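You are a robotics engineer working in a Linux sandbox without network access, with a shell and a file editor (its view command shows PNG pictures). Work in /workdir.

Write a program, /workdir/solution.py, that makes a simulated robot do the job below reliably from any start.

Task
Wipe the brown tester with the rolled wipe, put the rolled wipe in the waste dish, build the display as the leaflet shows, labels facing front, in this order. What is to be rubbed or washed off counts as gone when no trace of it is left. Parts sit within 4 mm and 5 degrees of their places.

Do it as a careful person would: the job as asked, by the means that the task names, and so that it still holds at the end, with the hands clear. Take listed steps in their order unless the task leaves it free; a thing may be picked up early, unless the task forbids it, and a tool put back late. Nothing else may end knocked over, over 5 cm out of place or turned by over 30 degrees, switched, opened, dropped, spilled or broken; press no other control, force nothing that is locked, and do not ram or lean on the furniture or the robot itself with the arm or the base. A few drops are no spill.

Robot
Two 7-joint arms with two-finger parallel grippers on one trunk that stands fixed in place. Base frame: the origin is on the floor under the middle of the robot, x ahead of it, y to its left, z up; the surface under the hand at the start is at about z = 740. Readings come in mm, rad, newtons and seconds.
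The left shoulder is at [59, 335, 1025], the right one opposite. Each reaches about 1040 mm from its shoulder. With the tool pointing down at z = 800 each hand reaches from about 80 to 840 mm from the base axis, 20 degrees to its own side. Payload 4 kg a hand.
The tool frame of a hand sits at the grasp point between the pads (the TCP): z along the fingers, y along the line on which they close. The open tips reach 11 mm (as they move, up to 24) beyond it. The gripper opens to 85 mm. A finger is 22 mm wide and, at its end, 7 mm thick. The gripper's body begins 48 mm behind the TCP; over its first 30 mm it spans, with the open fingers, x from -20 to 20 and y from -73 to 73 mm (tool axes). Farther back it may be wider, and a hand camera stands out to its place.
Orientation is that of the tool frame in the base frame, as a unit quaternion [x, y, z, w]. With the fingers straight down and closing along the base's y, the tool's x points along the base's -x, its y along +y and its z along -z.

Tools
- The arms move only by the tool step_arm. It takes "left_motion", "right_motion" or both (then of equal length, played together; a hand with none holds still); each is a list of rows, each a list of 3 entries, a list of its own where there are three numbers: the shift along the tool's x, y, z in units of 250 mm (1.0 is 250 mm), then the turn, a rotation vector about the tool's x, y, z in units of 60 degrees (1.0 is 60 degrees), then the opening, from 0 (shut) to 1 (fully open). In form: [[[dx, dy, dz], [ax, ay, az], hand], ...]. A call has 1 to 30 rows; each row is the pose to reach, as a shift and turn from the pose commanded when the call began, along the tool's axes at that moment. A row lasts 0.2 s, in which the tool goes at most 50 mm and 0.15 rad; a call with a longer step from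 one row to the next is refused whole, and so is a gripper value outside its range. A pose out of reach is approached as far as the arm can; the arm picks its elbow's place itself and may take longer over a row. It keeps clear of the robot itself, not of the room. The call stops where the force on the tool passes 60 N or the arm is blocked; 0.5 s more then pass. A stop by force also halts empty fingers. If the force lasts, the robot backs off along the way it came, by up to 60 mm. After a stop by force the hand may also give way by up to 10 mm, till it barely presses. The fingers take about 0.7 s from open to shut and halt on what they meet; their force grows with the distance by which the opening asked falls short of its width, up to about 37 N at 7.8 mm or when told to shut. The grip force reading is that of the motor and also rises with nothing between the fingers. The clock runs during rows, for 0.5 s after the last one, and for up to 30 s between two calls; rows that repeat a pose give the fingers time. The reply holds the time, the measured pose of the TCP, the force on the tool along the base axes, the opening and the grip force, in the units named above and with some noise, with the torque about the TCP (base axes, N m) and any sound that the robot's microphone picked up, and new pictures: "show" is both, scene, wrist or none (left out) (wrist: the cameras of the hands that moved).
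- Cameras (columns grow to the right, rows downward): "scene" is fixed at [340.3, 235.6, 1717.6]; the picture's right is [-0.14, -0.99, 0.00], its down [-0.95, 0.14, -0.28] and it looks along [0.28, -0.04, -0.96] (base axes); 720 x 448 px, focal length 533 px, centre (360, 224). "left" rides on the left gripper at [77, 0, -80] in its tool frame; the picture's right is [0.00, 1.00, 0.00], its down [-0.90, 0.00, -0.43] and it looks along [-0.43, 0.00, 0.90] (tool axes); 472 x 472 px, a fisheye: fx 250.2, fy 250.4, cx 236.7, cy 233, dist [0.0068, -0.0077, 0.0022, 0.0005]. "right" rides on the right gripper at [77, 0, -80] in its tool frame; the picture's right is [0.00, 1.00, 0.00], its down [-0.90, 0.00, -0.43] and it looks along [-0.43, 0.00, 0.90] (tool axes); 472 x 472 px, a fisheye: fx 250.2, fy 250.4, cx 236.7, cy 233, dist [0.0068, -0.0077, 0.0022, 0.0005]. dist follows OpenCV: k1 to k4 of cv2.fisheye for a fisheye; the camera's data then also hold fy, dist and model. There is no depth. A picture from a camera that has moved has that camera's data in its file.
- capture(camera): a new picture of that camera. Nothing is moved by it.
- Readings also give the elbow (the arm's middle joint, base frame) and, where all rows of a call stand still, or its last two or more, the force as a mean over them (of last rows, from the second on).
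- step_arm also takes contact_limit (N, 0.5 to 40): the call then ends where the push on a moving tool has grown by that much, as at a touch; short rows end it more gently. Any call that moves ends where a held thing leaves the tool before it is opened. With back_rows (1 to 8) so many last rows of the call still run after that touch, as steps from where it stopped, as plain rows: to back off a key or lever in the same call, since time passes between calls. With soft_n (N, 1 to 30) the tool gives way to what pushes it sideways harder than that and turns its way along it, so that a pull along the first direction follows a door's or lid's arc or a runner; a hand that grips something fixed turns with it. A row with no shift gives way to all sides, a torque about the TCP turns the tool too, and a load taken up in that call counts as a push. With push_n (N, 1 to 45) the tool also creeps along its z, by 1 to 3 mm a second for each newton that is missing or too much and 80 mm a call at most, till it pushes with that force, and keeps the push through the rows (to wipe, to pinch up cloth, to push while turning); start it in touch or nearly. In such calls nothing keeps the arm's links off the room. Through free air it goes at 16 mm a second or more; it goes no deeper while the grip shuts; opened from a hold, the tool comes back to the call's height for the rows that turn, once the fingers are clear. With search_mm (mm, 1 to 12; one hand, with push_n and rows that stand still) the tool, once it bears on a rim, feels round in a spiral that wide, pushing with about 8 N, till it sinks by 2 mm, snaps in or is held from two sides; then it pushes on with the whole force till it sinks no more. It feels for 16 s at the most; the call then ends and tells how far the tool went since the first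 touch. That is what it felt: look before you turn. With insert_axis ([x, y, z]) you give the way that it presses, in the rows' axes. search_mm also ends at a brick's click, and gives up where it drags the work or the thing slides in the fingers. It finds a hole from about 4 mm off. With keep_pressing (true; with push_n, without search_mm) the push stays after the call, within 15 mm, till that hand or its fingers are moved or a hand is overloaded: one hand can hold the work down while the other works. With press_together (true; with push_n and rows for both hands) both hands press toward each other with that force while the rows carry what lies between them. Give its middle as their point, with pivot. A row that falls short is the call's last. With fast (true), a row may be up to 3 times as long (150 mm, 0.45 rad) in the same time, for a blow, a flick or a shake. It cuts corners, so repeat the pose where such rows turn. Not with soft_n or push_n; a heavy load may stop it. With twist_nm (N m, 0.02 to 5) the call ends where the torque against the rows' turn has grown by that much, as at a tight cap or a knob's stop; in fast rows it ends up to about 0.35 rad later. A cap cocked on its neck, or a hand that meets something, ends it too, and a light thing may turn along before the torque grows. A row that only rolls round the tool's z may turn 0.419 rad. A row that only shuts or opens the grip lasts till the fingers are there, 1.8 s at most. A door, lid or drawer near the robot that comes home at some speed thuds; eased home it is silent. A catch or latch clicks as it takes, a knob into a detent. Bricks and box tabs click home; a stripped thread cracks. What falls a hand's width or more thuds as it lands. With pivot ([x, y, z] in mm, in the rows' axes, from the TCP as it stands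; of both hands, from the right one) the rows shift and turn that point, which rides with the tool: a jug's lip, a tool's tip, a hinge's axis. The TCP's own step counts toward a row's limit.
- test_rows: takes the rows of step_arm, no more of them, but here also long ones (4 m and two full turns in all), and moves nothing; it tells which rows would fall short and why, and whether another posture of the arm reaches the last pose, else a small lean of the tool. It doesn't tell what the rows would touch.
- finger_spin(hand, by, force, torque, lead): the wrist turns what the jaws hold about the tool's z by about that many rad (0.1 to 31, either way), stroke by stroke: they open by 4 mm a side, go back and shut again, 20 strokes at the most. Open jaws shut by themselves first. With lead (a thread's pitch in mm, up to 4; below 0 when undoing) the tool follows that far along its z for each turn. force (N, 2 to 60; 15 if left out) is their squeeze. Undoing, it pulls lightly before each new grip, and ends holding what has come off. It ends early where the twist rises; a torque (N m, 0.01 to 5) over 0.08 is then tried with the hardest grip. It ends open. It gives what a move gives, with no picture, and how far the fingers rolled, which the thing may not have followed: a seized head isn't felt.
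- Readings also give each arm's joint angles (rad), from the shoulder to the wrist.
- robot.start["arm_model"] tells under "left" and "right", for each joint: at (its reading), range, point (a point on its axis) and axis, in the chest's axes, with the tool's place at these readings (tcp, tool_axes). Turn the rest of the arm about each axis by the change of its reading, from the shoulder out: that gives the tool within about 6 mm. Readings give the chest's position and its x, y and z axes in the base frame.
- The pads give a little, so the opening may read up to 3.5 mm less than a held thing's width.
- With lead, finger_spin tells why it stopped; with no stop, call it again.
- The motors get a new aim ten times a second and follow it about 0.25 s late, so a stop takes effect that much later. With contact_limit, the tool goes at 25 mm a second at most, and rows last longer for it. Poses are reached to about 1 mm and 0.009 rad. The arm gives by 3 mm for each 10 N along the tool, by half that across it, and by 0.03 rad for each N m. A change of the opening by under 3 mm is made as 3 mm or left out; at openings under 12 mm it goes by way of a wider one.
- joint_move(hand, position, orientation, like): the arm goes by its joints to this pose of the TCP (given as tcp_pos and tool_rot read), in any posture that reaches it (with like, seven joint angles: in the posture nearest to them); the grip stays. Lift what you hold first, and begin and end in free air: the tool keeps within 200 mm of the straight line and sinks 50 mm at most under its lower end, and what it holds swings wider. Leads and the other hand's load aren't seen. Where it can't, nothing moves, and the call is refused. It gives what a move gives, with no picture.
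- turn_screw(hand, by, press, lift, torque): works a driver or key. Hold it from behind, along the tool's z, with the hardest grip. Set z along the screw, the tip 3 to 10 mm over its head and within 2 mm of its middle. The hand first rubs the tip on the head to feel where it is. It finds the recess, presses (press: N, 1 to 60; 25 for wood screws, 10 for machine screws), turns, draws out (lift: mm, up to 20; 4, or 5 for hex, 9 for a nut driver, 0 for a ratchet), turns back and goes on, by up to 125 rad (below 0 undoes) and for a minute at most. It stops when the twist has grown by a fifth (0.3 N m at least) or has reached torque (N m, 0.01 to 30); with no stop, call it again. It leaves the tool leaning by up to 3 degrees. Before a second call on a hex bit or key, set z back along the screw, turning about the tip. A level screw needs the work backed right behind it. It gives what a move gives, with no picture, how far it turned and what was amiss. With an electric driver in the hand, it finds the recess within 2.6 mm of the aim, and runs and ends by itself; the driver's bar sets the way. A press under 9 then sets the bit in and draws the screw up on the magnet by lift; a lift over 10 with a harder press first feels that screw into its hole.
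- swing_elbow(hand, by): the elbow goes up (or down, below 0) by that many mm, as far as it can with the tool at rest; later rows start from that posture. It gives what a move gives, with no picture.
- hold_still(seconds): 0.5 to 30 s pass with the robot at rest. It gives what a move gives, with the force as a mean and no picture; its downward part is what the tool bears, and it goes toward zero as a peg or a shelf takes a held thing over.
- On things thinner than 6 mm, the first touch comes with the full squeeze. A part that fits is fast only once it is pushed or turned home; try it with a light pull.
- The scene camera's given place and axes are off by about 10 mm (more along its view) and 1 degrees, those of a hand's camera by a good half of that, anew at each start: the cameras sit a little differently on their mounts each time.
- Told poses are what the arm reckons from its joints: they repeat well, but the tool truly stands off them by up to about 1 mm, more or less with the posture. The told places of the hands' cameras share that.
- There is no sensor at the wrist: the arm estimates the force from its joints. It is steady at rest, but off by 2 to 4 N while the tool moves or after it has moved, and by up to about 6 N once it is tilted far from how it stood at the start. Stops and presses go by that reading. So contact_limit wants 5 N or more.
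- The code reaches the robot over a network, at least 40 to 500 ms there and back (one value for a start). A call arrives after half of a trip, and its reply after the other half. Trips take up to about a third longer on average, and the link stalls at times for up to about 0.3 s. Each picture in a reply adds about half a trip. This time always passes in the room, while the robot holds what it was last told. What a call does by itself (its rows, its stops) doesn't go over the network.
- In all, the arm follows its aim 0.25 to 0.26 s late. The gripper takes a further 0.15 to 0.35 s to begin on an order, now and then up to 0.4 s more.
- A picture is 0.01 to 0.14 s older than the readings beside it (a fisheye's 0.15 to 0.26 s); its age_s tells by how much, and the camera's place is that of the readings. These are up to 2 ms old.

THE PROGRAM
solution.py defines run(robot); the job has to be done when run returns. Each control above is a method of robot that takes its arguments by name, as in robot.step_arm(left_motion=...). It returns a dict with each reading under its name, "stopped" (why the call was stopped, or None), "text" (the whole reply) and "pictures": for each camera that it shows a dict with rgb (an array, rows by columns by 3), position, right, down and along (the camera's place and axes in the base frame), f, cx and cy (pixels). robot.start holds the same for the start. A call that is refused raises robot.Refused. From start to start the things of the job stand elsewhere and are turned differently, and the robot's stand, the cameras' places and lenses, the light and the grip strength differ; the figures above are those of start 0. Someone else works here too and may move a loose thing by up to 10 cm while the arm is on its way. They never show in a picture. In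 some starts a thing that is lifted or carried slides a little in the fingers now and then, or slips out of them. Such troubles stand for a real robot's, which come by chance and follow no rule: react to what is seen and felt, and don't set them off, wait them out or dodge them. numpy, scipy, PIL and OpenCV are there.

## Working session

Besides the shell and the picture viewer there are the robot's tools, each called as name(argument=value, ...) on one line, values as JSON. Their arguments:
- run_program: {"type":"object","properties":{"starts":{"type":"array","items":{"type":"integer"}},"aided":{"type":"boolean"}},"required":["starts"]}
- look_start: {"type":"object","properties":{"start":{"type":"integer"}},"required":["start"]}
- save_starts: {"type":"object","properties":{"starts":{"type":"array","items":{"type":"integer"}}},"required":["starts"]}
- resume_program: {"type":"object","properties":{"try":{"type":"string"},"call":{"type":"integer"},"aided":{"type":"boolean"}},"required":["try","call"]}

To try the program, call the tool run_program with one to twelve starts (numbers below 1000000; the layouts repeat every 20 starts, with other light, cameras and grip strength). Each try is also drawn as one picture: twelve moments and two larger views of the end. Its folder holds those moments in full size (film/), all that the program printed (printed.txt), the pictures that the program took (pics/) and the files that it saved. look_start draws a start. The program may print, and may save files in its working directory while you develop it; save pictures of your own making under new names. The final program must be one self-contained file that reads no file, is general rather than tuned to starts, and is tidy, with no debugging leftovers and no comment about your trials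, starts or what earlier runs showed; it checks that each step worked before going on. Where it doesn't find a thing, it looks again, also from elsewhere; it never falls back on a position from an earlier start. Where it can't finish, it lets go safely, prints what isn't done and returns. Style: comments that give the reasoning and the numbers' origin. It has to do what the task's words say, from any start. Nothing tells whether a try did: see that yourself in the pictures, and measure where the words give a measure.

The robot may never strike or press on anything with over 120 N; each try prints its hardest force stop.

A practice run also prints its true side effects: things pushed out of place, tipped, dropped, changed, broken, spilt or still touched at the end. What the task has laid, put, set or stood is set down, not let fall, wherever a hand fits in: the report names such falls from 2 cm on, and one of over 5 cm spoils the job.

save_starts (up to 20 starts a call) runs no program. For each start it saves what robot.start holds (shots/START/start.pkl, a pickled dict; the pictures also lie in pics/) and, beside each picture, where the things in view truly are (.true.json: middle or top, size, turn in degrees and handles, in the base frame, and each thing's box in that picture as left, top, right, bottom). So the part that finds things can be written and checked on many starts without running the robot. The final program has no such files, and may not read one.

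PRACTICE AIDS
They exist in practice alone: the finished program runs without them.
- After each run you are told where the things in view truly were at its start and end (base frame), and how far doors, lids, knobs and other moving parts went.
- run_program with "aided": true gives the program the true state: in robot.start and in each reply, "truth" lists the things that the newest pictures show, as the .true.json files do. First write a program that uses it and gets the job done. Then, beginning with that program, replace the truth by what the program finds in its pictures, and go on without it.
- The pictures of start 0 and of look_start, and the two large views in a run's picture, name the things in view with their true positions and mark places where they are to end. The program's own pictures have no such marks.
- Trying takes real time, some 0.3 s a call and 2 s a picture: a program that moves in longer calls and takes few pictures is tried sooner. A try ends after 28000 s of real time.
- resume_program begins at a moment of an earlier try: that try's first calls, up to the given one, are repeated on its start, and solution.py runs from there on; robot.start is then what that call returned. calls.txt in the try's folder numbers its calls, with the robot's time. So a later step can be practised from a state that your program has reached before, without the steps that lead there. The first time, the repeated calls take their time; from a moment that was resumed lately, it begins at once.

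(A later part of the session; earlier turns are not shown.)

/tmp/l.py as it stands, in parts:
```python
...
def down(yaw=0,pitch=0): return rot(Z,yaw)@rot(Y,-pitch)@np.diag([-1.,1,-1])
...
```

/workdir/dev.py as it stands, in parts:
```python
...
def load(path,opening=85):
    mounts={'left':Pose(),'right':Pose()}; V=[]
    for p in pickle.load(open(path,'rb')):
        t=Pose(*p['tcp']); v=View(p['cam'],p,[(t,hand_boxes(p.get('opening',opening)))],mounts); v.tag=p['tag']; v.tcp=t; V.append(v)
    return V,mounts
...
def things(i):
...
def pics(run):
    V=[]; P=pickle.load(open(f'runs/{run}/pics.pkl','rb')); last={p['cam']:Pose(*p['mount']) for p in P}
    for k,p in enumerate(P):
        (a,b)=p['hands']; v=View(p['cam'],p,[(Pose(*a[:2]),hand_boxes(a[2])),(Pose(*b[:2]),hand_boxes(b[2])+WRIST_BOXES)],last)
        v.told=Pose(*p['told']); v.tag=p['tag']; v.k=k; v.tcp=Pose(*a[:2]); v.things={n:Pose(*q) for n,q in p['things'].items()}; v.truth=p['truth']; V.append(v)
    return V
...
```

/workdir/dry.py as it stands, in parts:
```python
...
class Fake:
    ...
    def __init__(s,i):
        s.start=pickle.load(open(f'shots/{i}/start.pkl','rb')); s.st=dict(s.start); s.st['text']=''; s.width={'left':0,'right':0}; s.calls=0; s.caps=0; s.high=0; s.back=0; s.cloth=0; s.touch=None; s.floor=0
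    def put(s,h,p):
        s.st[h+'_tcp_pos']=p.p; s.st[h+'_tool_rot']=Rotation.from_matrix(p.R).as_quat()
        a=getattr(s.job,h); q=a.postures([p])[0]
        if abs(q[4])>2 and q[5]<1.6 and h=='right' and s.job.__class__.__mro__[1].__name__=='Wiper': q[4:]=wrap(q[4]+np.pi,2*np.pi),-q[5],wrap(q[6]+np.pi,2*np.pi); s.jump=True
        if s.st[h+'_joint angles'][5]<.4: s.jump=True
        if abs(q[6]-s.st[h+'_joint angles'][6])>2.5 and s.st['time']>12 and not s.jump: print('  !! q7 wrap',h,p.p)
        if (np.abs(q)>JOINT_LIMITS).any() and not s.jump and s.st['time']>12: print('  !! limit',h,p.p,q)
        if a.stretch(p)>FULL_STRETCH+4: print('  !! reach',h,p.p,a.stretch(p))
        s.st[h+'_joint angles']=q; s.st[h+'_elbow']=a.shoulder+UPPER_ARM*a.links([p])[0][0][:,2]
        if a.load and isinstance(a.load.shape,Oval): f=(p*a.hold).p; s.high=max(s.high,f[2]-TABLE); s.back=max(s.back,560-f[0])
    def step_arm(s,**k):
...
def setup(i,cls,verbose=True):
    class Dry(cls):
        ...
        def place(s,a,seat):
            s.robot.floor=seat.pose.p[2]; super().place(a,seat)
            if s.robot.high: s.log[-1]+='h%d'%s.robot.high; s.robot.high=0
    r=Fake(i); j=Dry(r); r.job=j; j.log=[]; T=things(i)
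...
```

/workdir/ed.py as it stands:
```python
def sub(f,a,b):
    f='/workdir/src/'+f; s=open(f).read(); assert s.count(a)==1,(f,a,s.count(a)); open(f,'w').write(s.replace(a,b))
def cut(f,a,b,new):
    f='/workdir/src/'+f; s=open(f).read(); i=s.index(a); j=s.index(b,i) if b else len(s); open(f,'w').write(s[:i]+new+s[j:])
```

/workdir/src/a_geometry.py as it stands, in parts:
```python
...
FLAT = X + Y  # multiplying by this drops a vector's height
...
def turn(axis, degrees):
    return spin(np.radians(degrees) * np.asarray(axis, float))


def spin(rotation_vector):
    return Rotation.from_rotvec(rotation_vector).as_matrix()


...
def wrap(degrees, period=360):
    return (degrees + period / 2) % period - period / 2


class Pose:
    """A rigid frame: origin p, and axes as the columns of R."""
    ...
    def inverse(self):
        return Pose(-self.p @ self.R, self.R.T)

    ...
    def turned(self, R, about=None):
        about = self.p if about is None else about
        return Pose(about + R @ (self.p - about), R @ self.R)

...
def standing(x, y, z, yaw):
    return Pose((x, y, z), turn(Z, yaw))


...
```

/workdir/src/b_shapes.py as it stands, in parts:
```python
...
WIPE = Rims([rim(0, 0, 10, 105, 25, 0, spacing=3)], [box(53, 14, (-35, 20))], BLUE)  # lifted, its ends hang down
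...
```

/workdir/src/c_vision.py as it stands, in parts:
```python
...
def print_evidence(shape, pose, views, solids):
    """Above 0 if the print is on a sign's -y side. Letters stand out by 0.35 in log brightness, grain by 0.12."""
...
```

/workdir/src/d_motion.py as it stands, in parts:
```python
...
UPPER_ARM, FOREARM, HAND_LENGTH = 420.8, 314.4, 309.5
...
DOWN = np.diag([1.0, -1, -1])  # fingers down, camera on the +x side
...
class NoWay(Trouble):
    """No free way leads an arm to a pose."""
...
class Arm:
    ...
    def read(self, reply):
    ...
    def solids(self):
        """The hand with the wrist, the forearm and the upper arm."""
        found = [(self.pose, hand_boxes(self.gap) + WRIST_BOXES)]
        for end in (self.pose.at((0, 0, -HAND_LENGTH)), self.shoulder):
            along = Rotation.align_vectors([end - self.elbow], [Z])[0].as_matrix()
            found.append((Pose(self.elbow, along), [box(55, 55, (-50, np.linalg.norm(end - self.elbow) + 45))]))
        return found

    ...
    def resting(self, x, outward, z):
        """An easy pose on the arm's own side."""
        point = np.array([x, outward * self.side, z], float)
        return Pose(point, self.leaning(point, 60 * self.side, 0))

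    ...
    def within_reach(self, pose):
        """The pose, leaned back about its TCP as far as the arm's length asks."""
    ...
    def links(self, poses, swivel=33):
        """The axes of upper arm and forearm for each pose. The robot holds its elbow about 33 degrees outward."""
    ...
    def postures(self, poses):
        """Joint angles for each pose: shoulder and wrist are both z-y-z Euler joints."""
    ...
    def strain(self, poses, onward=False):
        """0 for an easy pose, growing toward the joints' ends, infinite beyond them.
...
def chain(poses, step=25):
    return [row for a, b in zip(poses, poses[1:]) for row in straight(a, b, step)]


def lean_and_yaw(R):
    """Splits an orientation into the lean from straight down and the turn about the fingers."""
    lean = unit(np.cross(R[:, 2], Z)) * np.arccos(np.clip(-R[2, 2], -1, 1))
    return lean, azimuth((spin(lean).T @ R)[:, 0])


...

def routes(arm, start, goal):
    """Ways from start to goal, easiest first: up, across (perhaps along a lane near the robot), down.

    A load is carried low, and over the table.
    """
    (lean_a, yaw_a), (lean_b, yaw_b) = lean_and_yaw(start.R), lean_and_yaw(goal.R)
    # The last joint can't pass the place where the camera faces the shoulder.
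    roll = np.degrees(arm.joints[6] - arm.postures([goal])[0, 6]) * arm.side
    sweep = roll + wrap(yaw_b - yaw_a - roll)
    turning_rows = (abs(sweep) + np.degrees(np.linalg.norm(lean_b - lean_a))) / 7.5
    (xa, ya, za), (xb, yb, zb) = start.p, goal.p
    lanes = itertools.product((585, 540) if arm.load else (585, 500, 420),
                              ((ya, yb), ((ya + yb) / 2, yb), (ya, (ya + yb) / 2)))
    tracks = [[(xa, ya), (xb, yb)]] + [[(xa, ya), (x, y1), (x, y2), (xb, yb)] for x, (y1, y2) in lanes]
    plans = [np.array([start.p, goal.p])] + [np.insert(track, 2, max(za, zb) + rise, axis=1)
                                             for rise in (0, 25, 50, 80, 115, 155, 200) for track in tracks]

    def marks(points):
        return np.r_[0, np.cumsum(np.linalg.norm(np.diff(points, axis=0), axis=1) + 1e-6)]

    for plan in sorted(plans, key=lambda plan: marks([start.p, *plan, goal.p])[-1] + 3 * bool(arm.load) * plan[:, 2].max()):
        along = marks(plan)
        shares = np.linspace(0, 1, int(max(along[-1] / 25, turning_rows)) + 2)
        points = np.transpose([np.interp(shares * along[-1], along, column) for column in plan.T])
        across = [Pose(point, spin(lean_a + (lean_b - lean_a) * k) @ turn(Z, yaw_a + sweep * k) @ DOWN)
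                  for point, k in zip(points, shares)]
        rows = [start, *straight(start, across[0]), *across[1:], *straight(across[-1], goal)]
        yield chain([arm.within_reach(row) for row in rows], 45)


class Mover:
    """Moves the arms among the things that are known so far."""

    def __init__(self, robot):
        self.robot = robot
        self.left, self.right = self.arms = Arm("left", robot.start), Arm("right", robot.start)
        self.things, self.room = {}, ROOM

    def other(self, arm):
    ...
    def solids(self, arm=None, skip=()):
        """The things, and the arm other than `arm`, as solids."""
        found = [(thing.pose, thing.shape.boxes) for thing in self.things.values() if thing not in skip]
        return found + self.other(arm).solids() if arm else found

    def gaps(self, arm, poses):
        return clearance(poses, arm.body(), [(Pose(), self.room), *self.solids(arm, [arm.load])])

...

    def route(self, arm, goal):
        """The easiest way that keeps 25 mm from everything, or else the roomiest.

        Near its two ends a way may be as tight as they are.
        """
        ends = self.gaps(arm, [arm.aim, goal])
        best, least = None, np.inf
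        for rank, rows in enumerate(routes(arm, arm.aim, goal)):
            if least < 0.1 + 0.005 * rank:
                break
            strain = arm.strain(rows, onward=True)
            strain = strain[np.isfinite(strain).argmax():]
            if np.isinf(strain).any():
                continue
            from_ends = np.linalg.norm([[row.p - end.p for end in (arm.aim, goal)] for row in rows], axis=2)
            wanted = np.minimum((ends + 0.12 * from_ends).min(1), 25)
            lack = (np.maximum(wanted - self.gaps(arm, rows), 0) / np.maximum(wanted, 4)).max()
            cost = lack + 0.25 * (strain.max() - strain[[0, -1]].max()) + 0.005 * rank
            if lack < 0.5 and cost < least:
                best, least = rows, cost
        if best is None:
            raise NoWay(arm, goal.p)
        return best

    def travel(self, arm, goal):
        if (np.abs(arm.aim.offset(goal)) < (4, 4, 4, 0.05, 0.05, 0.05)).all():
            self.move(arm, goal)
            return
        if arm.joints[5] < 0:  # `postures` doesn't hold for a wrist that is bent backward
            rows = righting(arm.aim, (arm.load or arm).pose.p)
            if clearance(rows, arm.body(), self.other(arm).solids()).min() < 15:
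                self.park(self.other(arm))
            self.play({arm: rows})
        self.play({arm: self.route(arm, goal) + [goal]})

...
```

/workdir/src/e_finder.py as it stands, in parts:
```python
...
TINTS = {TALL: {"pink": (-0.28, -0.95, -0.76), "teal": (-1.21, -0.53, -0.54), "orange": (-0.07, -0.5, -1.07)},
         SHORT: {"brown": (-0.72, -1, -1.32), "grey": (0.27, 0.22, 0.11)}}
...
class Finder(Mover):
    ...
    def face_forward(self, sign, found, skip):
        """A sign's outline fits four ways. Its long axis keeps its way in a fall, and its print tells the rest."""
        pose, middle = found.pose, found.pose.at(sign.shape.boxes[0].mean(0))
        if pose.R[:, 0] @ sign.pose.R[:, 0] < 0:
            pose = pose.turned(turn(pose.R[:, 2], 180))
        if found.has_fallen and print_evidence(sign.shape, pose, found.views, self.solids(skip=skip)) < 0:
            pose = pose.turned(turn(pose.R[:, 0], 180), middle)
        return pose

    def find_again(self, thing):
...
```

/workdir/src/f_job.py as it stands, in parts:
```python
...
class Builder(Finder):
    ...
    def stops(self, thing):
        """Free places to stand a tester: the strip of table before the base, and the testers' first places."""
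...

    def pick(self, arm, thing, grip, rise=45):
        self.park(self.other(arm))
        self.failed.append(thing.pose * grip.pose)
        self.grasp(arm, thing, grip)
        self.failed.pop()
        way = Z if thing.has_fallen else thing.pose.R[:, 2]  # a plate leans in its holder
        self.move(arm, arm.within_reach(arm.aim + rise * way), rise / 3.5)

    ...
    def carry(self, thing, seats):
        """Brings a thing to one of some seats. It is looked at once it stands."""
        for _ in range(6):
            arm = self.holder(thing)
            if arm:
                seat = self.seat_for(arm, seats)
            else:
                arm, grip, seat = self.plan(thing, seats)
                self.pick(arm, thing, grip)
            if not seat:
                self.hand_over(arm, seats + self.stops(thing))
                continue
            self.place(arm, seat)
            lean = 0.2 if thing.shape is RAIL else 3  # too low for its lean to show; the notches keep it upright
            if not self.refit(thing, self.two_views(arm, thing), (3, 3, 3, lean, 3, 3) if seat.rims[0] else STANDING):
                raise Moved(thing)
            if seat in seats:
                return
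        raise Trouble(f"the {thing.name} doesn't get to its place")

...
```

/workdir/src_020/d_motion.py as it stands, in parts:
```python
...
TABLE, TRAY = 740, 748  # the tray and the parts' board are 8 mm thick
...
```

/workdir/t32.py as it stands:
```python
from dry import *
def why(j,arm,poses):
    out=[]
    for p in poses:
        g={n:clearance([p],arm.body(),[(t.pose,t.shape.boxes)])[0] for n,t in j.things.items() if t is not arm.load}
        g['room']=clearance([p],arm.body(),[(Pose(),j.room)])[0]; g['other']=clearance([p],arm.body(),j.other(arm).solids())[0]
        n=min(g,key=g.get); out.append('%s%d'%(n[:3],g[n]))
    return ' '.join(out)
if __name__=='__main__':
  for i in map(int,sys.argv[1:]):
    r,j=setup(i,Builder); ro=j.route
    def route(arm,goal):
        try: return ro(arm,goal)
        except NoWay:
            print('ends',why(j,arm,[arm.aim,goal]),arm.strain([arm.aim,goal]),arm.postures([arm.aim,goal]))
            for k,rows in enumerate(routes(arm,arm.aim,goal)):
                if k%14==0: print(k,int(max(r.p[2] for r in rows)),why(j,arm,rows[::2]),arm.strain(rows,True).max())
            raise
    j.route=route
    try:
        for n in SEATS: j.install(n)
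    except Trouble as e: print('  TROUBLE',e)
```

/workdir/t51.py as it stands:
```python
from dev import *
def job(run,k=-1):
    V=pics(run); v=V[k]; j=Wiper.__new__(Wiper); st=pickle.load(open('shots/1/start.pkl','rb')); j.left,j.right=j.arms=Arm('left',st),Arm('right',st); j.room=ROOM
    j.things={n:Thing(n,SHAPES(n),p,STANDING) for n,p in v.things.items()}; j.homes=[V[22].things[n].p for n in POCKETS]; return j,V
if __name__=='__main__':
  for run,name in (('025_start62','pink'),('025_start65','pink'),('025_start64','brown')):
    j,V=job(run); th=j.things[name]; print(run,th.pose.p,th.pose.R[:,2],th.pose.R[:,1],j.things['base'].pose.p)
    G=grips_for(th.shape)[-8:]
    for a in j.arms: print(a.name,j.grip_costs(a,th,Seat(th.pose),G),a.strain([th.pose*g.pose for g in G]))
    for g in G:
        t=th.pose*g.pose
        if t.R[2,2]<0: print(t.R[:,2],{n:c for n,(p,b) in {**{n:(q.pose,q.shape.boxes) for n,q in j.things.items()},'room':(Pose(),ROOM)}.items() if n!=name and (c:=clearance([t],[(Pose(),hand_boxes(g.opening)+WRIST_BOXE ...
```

View /workdir/v/a.png

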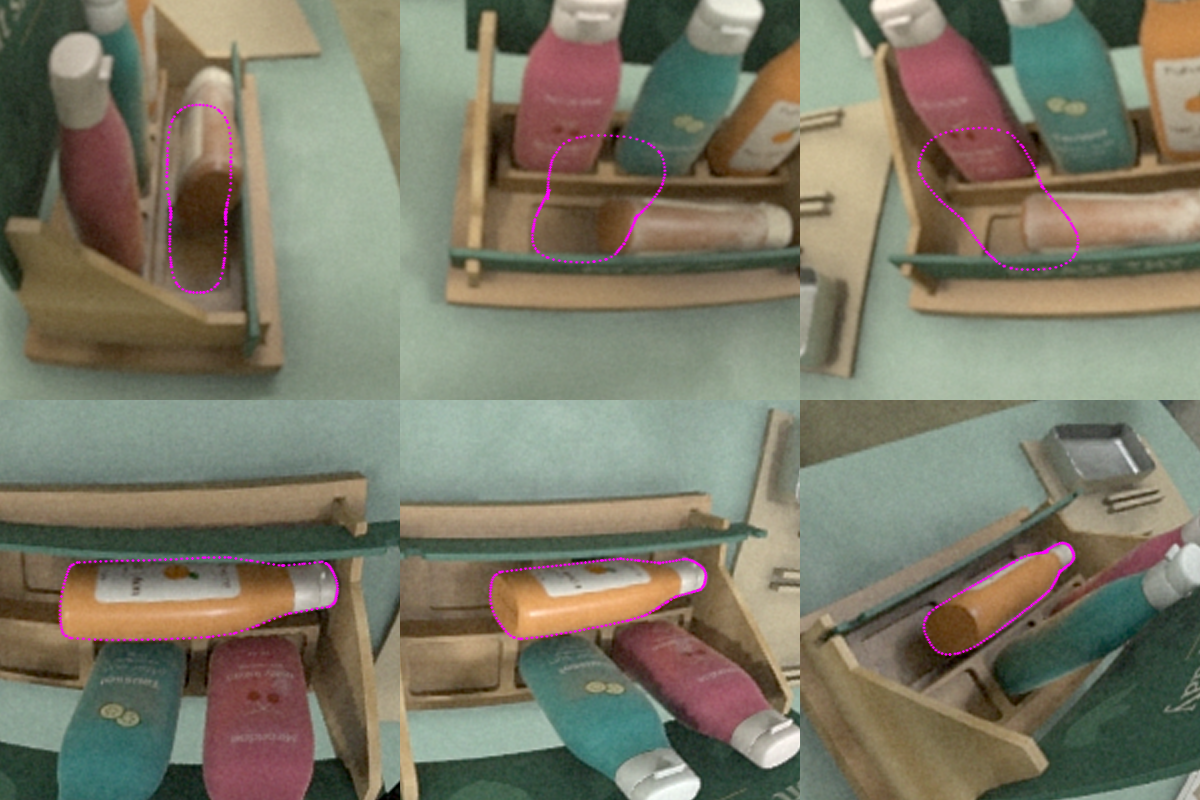

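```bash
cd /workdir; grep -n "#6[6-9] \|#7[0-3] " runs/033_start87/log.txt | grep -v "FIT\|TRUTH" | cut -c1-170; cat > t65.py <<'E'
from t51 import *
from t32 import why
run='033_start87'; V=pics(run); P=pickle.load(open(f'runs/{run}/pics.pkl','rb')); k=max(i for i,p in enumerate(P) if p['n']<70); j,_=job(run,k)
a=j.right; th=j.things['teal']; a.pose=a.aim=V[k].tcp+45*Z; a.hold=V[k].tcp.inverse()*th.pose; a.load=th; a.gap=19; a.joints=a.postures([a.aim])[0]; print(a.joints)
l=j.left; l.pose=l.aim=l.resting(450,520,1010); l.elbow=l.shoulder+UPPER_ARM*l.links([l.pose])[0][0][:,2]
goal=a.within_reach(standing(510,-49.5,740,0)*a.hold.inverse()+30*Z); print(a.postures([goal]),j.gaps(a,[a.aim,goal]))
for n,rows in enumerate(routes(a,a.aim,goal)):
    if n%9==0: s=a.strain(rows,True); print(n,np.isinf(s).sum(),j.gaps(a,rows).min().round(1),a.postures(rows)[np.isinf(s)][:1])
E
python3 t65.py
```

```text
138: 191.2 #66   settle/move   R2 [ 682.6 -198.6  888.8] o36.9 F[-0.1  0.8  1.1] q[-0.1  1.1 -1.   0.9  0.9  1.5 -2. ] 
139: 192.2 #67   settle/move   R2 [ 683.5 -198.7  889.9] o36.9 F[-0.8 -0.5  0.4] q[-0.1  1.1 -1.   0.9  0.9  1.5 -2. ] 
140: 193.3 #68   settle/move   R2 [ 683.3 -199.7  890.8] o36.9 F[-0.3  0.1  0.5] q[-0.1  1.1 -1.   0.9  0.9  1.5 -2. ] 
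141: 194.8 #69   grasp/set_opening   R1 [ 683.2 -199.7  890.8] o21.9 F[-0.5 -0.1  0.6] q[-0.1  1.1 -1.   0.9  0.9  1.5 -2. ] 
142: 196.4 #70   pick/move   R5 [ 683.6 -199.5  935.4] o21.6 F[ 0.3  0.7 -1.2] q[-0.1  1.1 -1.   0.8  0.9  1.6 -2. ] 
144: 196.4 #70 EXC in recover NoWay the right arm has no free way to [510. -50. 913.]
145: 198.0 #71   recover/lift   R3 [ 683.3 -199.1  975. ] o21.6 F[ 1.7  2.  -1. ] q[-0.1  1.  -1.   0.7  0.8  1.7 -1.9] 
147: 200.1 #72   recover/unwind   R7 [ 683.6 -200.1 1129.4] o21.6 F[-0.4  0.7 -1.8] q[ 0.1  0.9 -1.   0.2  0.9  2.  -1.7] 
149: 203.5 #73   recover/unwind joint_move  R0 [ 520.2 -300.4 1130.2] o21.6 F[ 0.1 -0.2  0.1] q[-0.5  0.5 -1.   1.1  0.4  1.7 -1.4] 
151: 203.5 #73 UNWIND done
152: 203.5 #73 RECOVER done
153: 203.5 #73 EXC in plan NoGrip the first cheek can't be gripped
154: 203.5 #73 EXC in install NoGrip the first cheek can't be gripped
155: 203.5 #73 IS_SEATED INSPECT brown False off [263.1 -51.5  -6.2  -0.   -0.   -2.2]
156: 203.5 #73 PLAN brown left tilt 12 width 55 -> (510.0 -49.5 740.0 y0.0 t0.0)
[-0.01  0.96 -0.68  0.82  0.55  1.5  -1.83]
[[ 0.13  0.77 -0.83  1.4   0.58  1.22 -1.  ]] [-10.58  16.27]
0 0 -46.5 []
9 0 -31.1 []
18 0 -15.0 []
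27 0 -10.5 []
36 0 -10.5 []
45 4 -10.5 [[ 0.2   0.87 -0.62  0.25  0.54  2.03 -1.47]]
```

```bash
cd /workdir; python3 - <<'E'
from ed import *
cut('d_motion.py','def routes(arm, start, goal):','class Mover:','''def length(points):
    """The distances along a line of points."""
    return np.r_[0, np.cumsum(np.linalg.norm(np.diff(points, axis=0), axis=1) + 1e-6)]


def tracks(arm, start, goal):
    """Ways across, seen from above: straight, or along a lane near the robot. A load stays over the table."""
    (xa, ya, _), (xb, yb, _) = start.p, goal.p
    lanes = itertools.product((590, 545) if arm.load else (585, 500, 420),
                              ((ya, yb), ((ya + yb) / 2, yb), (ya, (ya + yb) / 2)))
    return [[(xa, ya), (xb, yb)]] + [[(xa, ya), (x, y1), (x, y2), (xb, yb)] for x, (y1, y2) in lanes]


def crossing(arm, start, goal, corners):
    """Rows along some corners, in which the tool turns evenly from the start's orientation to the goal's."""
    (lean_a, yaw_a), (lean_b, yaw_b) = lean_and_yaw(start.R), lean_and_yaw(goal.R)
    # The last joint can't pass the place where the camera faces the shoulder.
    roll = np.degrees(arm.joints[6] - arm.postures([goal])[0, 6]) * arm.side
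    sweep = roll + wrap(yaw_b - yaw_a - roll)
    turning_rows, along = (abs(sweep) + np.degrees(np.linalg.norm(lean_b - lean_a))) / 7.5, length(corners)
    shares = np.linspace(0, 1, int(max(along[-1] / 25, turning_rows)) + 2)
    points = np.transpose([np.interp(shares * along[-1], along, column) for column in np.transpose(corners)])
    return [Pose(point, spin(lean_a + (lean_b - lean_a) * k) @ turn(Z, yaw_a + sweep * k) @ DOWN)
            for point, k in zip(points, shares)]


''')
cut('d_motion.py','    def route(self, arm, goal):','    def travel(','''    def lack(self, arm, rows, goal):
        """By what share each row lacks 25 mm of room. Near its two ends a way may be as tight as they are."""
        from_ends = np.array([[row.p - end.p for end in (arm.aim, goal)] for row in rows])
        from_ends = np.linalg.norm(from_ends, axis=2) * (np.linalg.norm(from_ends * FLAT, axis=2) > 1)
        wanted = np.minimum((self.gaps(arm, [arm.aim, goal]) + 0.12 * from_ends).min(1), 25)
        return np.maximum(wanted - self.gaps(arm, rows), 0) / np.maximum(wanted, 4)

    def low_ways(self, arm, goal):
        """Ways that keep as low as there is room, so that a load that slips doesn't fall far; safest first."""
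        low, high = sorted((arm.aim.p[2], goal.p[2]))
        levels, ways = np.arange(high + 200, low - 1, -12), []
        for track in tracks(arm, arm.aim, goal):
            rows = crossing(arm, arm.aim, goal, np.insert(track, 2, 0, axis=1))
            grid = [arm.within_reach(row + level * Z) for level in levels for row in rows]
            free = (self.lack(arm, grid, goal) < 0.05).reshape(len(levels), -1)
            heights = levels[np.maximum(free.cumprod(0).sum(0) - 1, 0)]
            heights[[0, -1]] = np.maximum(heights[[0, -1]], (arm.aim.p[2], goal.p[2]))
            rows = [row + height * Z for row, height in zip(rows, ndimage.maximum_filter1d(heights, 3))]
            points = np.array([(row * arm.hold).p for row in (arm.aim, *rows, goal)])
            # What falls near the table's edge may bounce off it.
            risks = (points[:, 2] - TABLE) * (1 + np.clip((590 - points[:, 0]) / 30, 0, 2))
            ways.append(((risks[1:] + risks[:-1]) @ np.diff(length(points)), rows))
        return [rows for _, rows in sorted(ways, key=lambda way: way[0])]

    def ways(self, arm, goal):
        """Ways to a goal, best first: low ones with a load; then straight; then up, across and down."""
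        start = arm.aim
        if arm.load and arm.load.shape is not WIPE and np.linalg.norm(goal.p - start.p) > 60:
            yield from self.low_ways(arm, goal)
        plans = [np.insert(track, 2, max(start.p[2], goal.p[2]) + rise, axis=1)
                 for rise in (0, 25, 50, 80, 115, 155, 200) for track in tracks(arm, start, goal)]
        for plan in [[start.p, goal.p], *sorted(plans, key=lambda plan: length([start.p, *plan, goal.p])[-1])]:
            yield crossing(arm, start, goal, plan)

    def route(self, arm, goal):
        """The first way that has room enough and is easy on the joints, or else the least bad."""
        best, least = None, np.inf
        for rank, across in enumerate(self.ways(arm, goal)):
            rows = chain([arm.within_reach(row) for row in [arm.aim, *chain([arm.aim, *across, goal], 26)]], 45)
            strain = arm.strain(rows, onward=True)
            strain = strain[np.isfinite(strain).argmax():]
            if np.isfinite(strain).all():
                lack = self.lack(arm, rows, goal).max()
                cost = lack + 0.25 * (strain.max() - strain[[0, -1]].max()) + 0.005 * rank
                if lack < 0.5 and cost < least:
                    best, least = rows, cost
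            if least < 0.1 + 0.005 * (rank + 1):
                break
        if best is None:
            raise NoWay(arm, goal.p)
        return best

''')
sub('d_motion.py','for row in [arm.aim, *chain([arm.aim, *across, goal], 26)]], 45)','for row in [arm.aim, *chain([arm.aim, *across, goal], 26)]], 45)')
# others held are set down first
sub('f_job.py','''        """Brings a thing to one of some seats. It is looked at once it stands."""
''','''        """Brings a thing to one of some seats. It is looked at once it stands."""
        for other in [arm.load for arm in self.arms if arm.load not in (None, thing) and arm.load.shape in TINTS]:
            self.carry(other, self.stops(other))
''')
sub('f_job.py','''    def pick(self, arm, thing, grip, rise=45):
''','''    def pick(self, arm, thing, grip, rise):
''')
sub('f_job.py','''                self.pick(arm, thing, grip)
''','''                self.pick(arm, thing, grip, 45 if thing.shape not in TINTS or thing.has_fallen else 28)
''')
sub('e_finder.py','''        if found.has_fallen and print_evidence(sign.shape, pose, found.views, self.solids(skip=skip)) < 0:
            pose = pose.turned(turn(pose.R[:, 0], 180), middle)
        return pose
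''','''        lying = 40 < pose.tilt < 140
        if print_evidence(sign.shape, pose, found.views, self.solids(skip=skip)) < 0 if lying else pose.tilt > 90:
            pose = pose.turned(turn(pose.R[:, 0], 180), middle)
        return pose
''')
E
python3 - <<'E'
s=open('/workdir/dry.py').read()
s=s.replace("s.high=max(s.high,f[2]-TABLE); s.back=max(s.back,560-f[0])","s.high=max(s.high,f[2]-TABLE); s.hs.append(f[2]-TABLE); s.back=max(s.back,560-f[0])").replace("s.floor=0","s.floor=0; s.hs=[]")
s=s.replace("s.log[-1]+='h%d'%s.robot.high; s.robot.high=0","s.log[-1]+='h%d/%d'%(s.robot.high,(np.array(s.robot.hs)>60).sum()); s.robot.high=0; s.robot.hs=[]")
open('/workdir/dry.py','w').write(s)
E
timeout 550 python3 dry.py 0 2 4 5 9 | cut -c1-250; mv src src_new; mv src_027pre src; timeout 550 python3 dry.py 0 2 4 5 9 | cut -c1-250;  mv src src_027pre; mv src_new src
```

```text
0 fir:L0/1.2 sec:L0/0.2 hea:L12/0.8 rai:L0/1.8 pin:R0>stop/0.0h152/23 pin:L12/0.1h96/29 tea:L24/1.7h166/21 ora:R12/0.7h154/24 bro:L12/0.3h123/38 gre:R12/0.7h82/18 | t 654 calls 265 pics 81 cpu 7 
2 fir:L12/2.3 sec:L0/0.2 hea:L12/0.3 rai:L0/1.8 pin:R12/0.2h166/37 tea:R12/0.6h166/24 ora:R12/0.6h166/22 bro:R12/0.1h81/16 gre:R24/1.1h81/14 | t 598 calls 247 pics 75 cpu 5 
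4 fir:L12/2.3 sec:L0/0.2 hea:L12/0.3 rai:L0/1.8 pin:R12/0.1h178/34 tea:R12/0.6h166/25 ora:R12/0.6h166/23 bro:R24/0.6h213/25 gre:R24/1.1h81/14 | t 606 calls 248 pics 75 cpu 5 
5 fir:L0/0.8 sec:L0/0.2 hea:L0/0.0 rai:L0/1.8 pin:L36/2.3h166/37 tea:L24/0.9h166/25 ora:L36/1.5h167/27 bro:L12/0.2h81/16 gre:L24/1.1h81/14 | t 611 calls 248 pics 75 cpu 5 
9 fir:L0/0.8 sec:L0/0.2 hea:L0/0.1 rai:L0/1.8 pin:R24/0.9h178/35 tea:R12/1.1h166/26 ora:R12/0.6h166/22 bro:L12/0.2h81/16 gre:R12/0.8h81/14 | t 580 calls 239 pics 75 cpu 5 
0 fir:L0/1.2 sec:L0/0.2 hea:L12/0.8 rai:L0/1.8 pin:R0>stop/0.0h168/25 pin:L12/0.1h89/31 tea:L24/1.7h112/20 ora:R12/0.7h112/20 bro:L12/0.3h117/47 gre:R12/0.7h87/29 | t 654 calls 265 pics 81 cpu 6 
2 fir:L12/2.3 sec:L0/0.2 hea:L12/0.3 rai:L0/1.8 pin:R12/0.2h178/37 tea:R12/0.6h142/26 ora:R12/0.6h87/26 bro:R12/0.1h86/20 gre:R24/1.1h86/22 | t 598 calls 247 pics 75 cpu 5 
4 fir:L12/2.3 sec:L0/0.2 hea:L12/0.3 rai:L0/1.8 pin:R12/0.1h142/35 tea:R12/0.6h142/26 ora:R12/0.6h177/26 bro:R24/0.6h86/19 gre:R24/1.1h86/22 | t 606 calls 249 pics 75 cpu 5 
5 fir:L0/0.8 sec:L0/0.2 hea:L0/0.0 rai:L0/1.8 pin:L36/2.3h142/38 tea:L24/0.9h178/30 ora:L36/1.5h143/28 bro:L12/0.2h86/20 gre:L24/1.1h86/22 | t 613 calls 249 pics 75 cpu 5 
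9 fir:L0/0.8 sec:L0/0.2 hea:L0/0.1 rai:L0/1.8 pin:R24/0.9h142/36 tea:R12/1.1h178/29 ora:R12/0.6h142/24 bro:L12/0.2h86/20 gre:R12/0.8h86/23 | t 580 calls 239 pics 75 cpu 5 
```

```bash
cd /workdir; ls; ls src; wc -l src/*.py; cat mk.sh
```

```text
__pycache__
ba.py
crop.py
dev.py
dry.py
dryw.py
ed.py
exp.py
exp_wipe.py
fake.py
geo.py
kin.py
lg.sh
lib0.py
lib1.py
mk.sh
mkres.py
mos.py
pics
runs
sh.sh
shots
solution.py
src
src_020
src_023
src_025
src_027pre
start0
t1.py
t10.py
t11.py
t12.py
t13.py
t14.py
t15.py
t16.py
t17.py
t18.py
t19.py
t2.py
t20.py
t21.py
t22.py
t23.py
t24.py
t25.py
t26.py
t27.py
t28.py
t29.py
t3.py
t30.py
t31.py
t32.py
t33.py
t34.py
t35.py
t36.py
t37.py
t38.py
t39.py
t4.py
t40.py
t41.py
t42.py
t43.py
t44.py
t45.py
t46.py
t47.py
t48.py
t49.py
t5.py
t50.py
t51.py
t52.py
t53.py
t54.py
t55.py
t56.py
t57.py
t58.py
t59.py
t6.py
t60.py
t61.py
t62.py
t63.py
t64.py
t65.py
t7.py
t8.py
t9.py
tr.py
v
a_geometry.py
b_shapes.py
c_vision.py
d_motion.py
e_finder.py
f_job.py
g_wipe.py
h_run.py
y_drop.txt
y_fake.txt
y_noasm.txt
y_nowipe.txt
y_res.txt
z_debug.py
   138 src/a_geometry.py
   185 src/b_shapes.py
   322 src/c_vision.py
   401 src/d_motion.py
   298 src/e_finder.py
   459 src/f_job.py
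   247 src/g_wipe.py
    18 src/h_run.py
    80 src/z_debug.py
  2148 total
#!/bin/bash
# mk.sh [final] : joins src into solution.py
cd /workdir; if [ "$1" = final ]; then cat src/[a-h]_*.py > solution.py; else cat src/[a-h]_*.py src/z_debug.py $@ > solution.py; fi; python3 -m py_compile solution.py && wc -l solution.py
```

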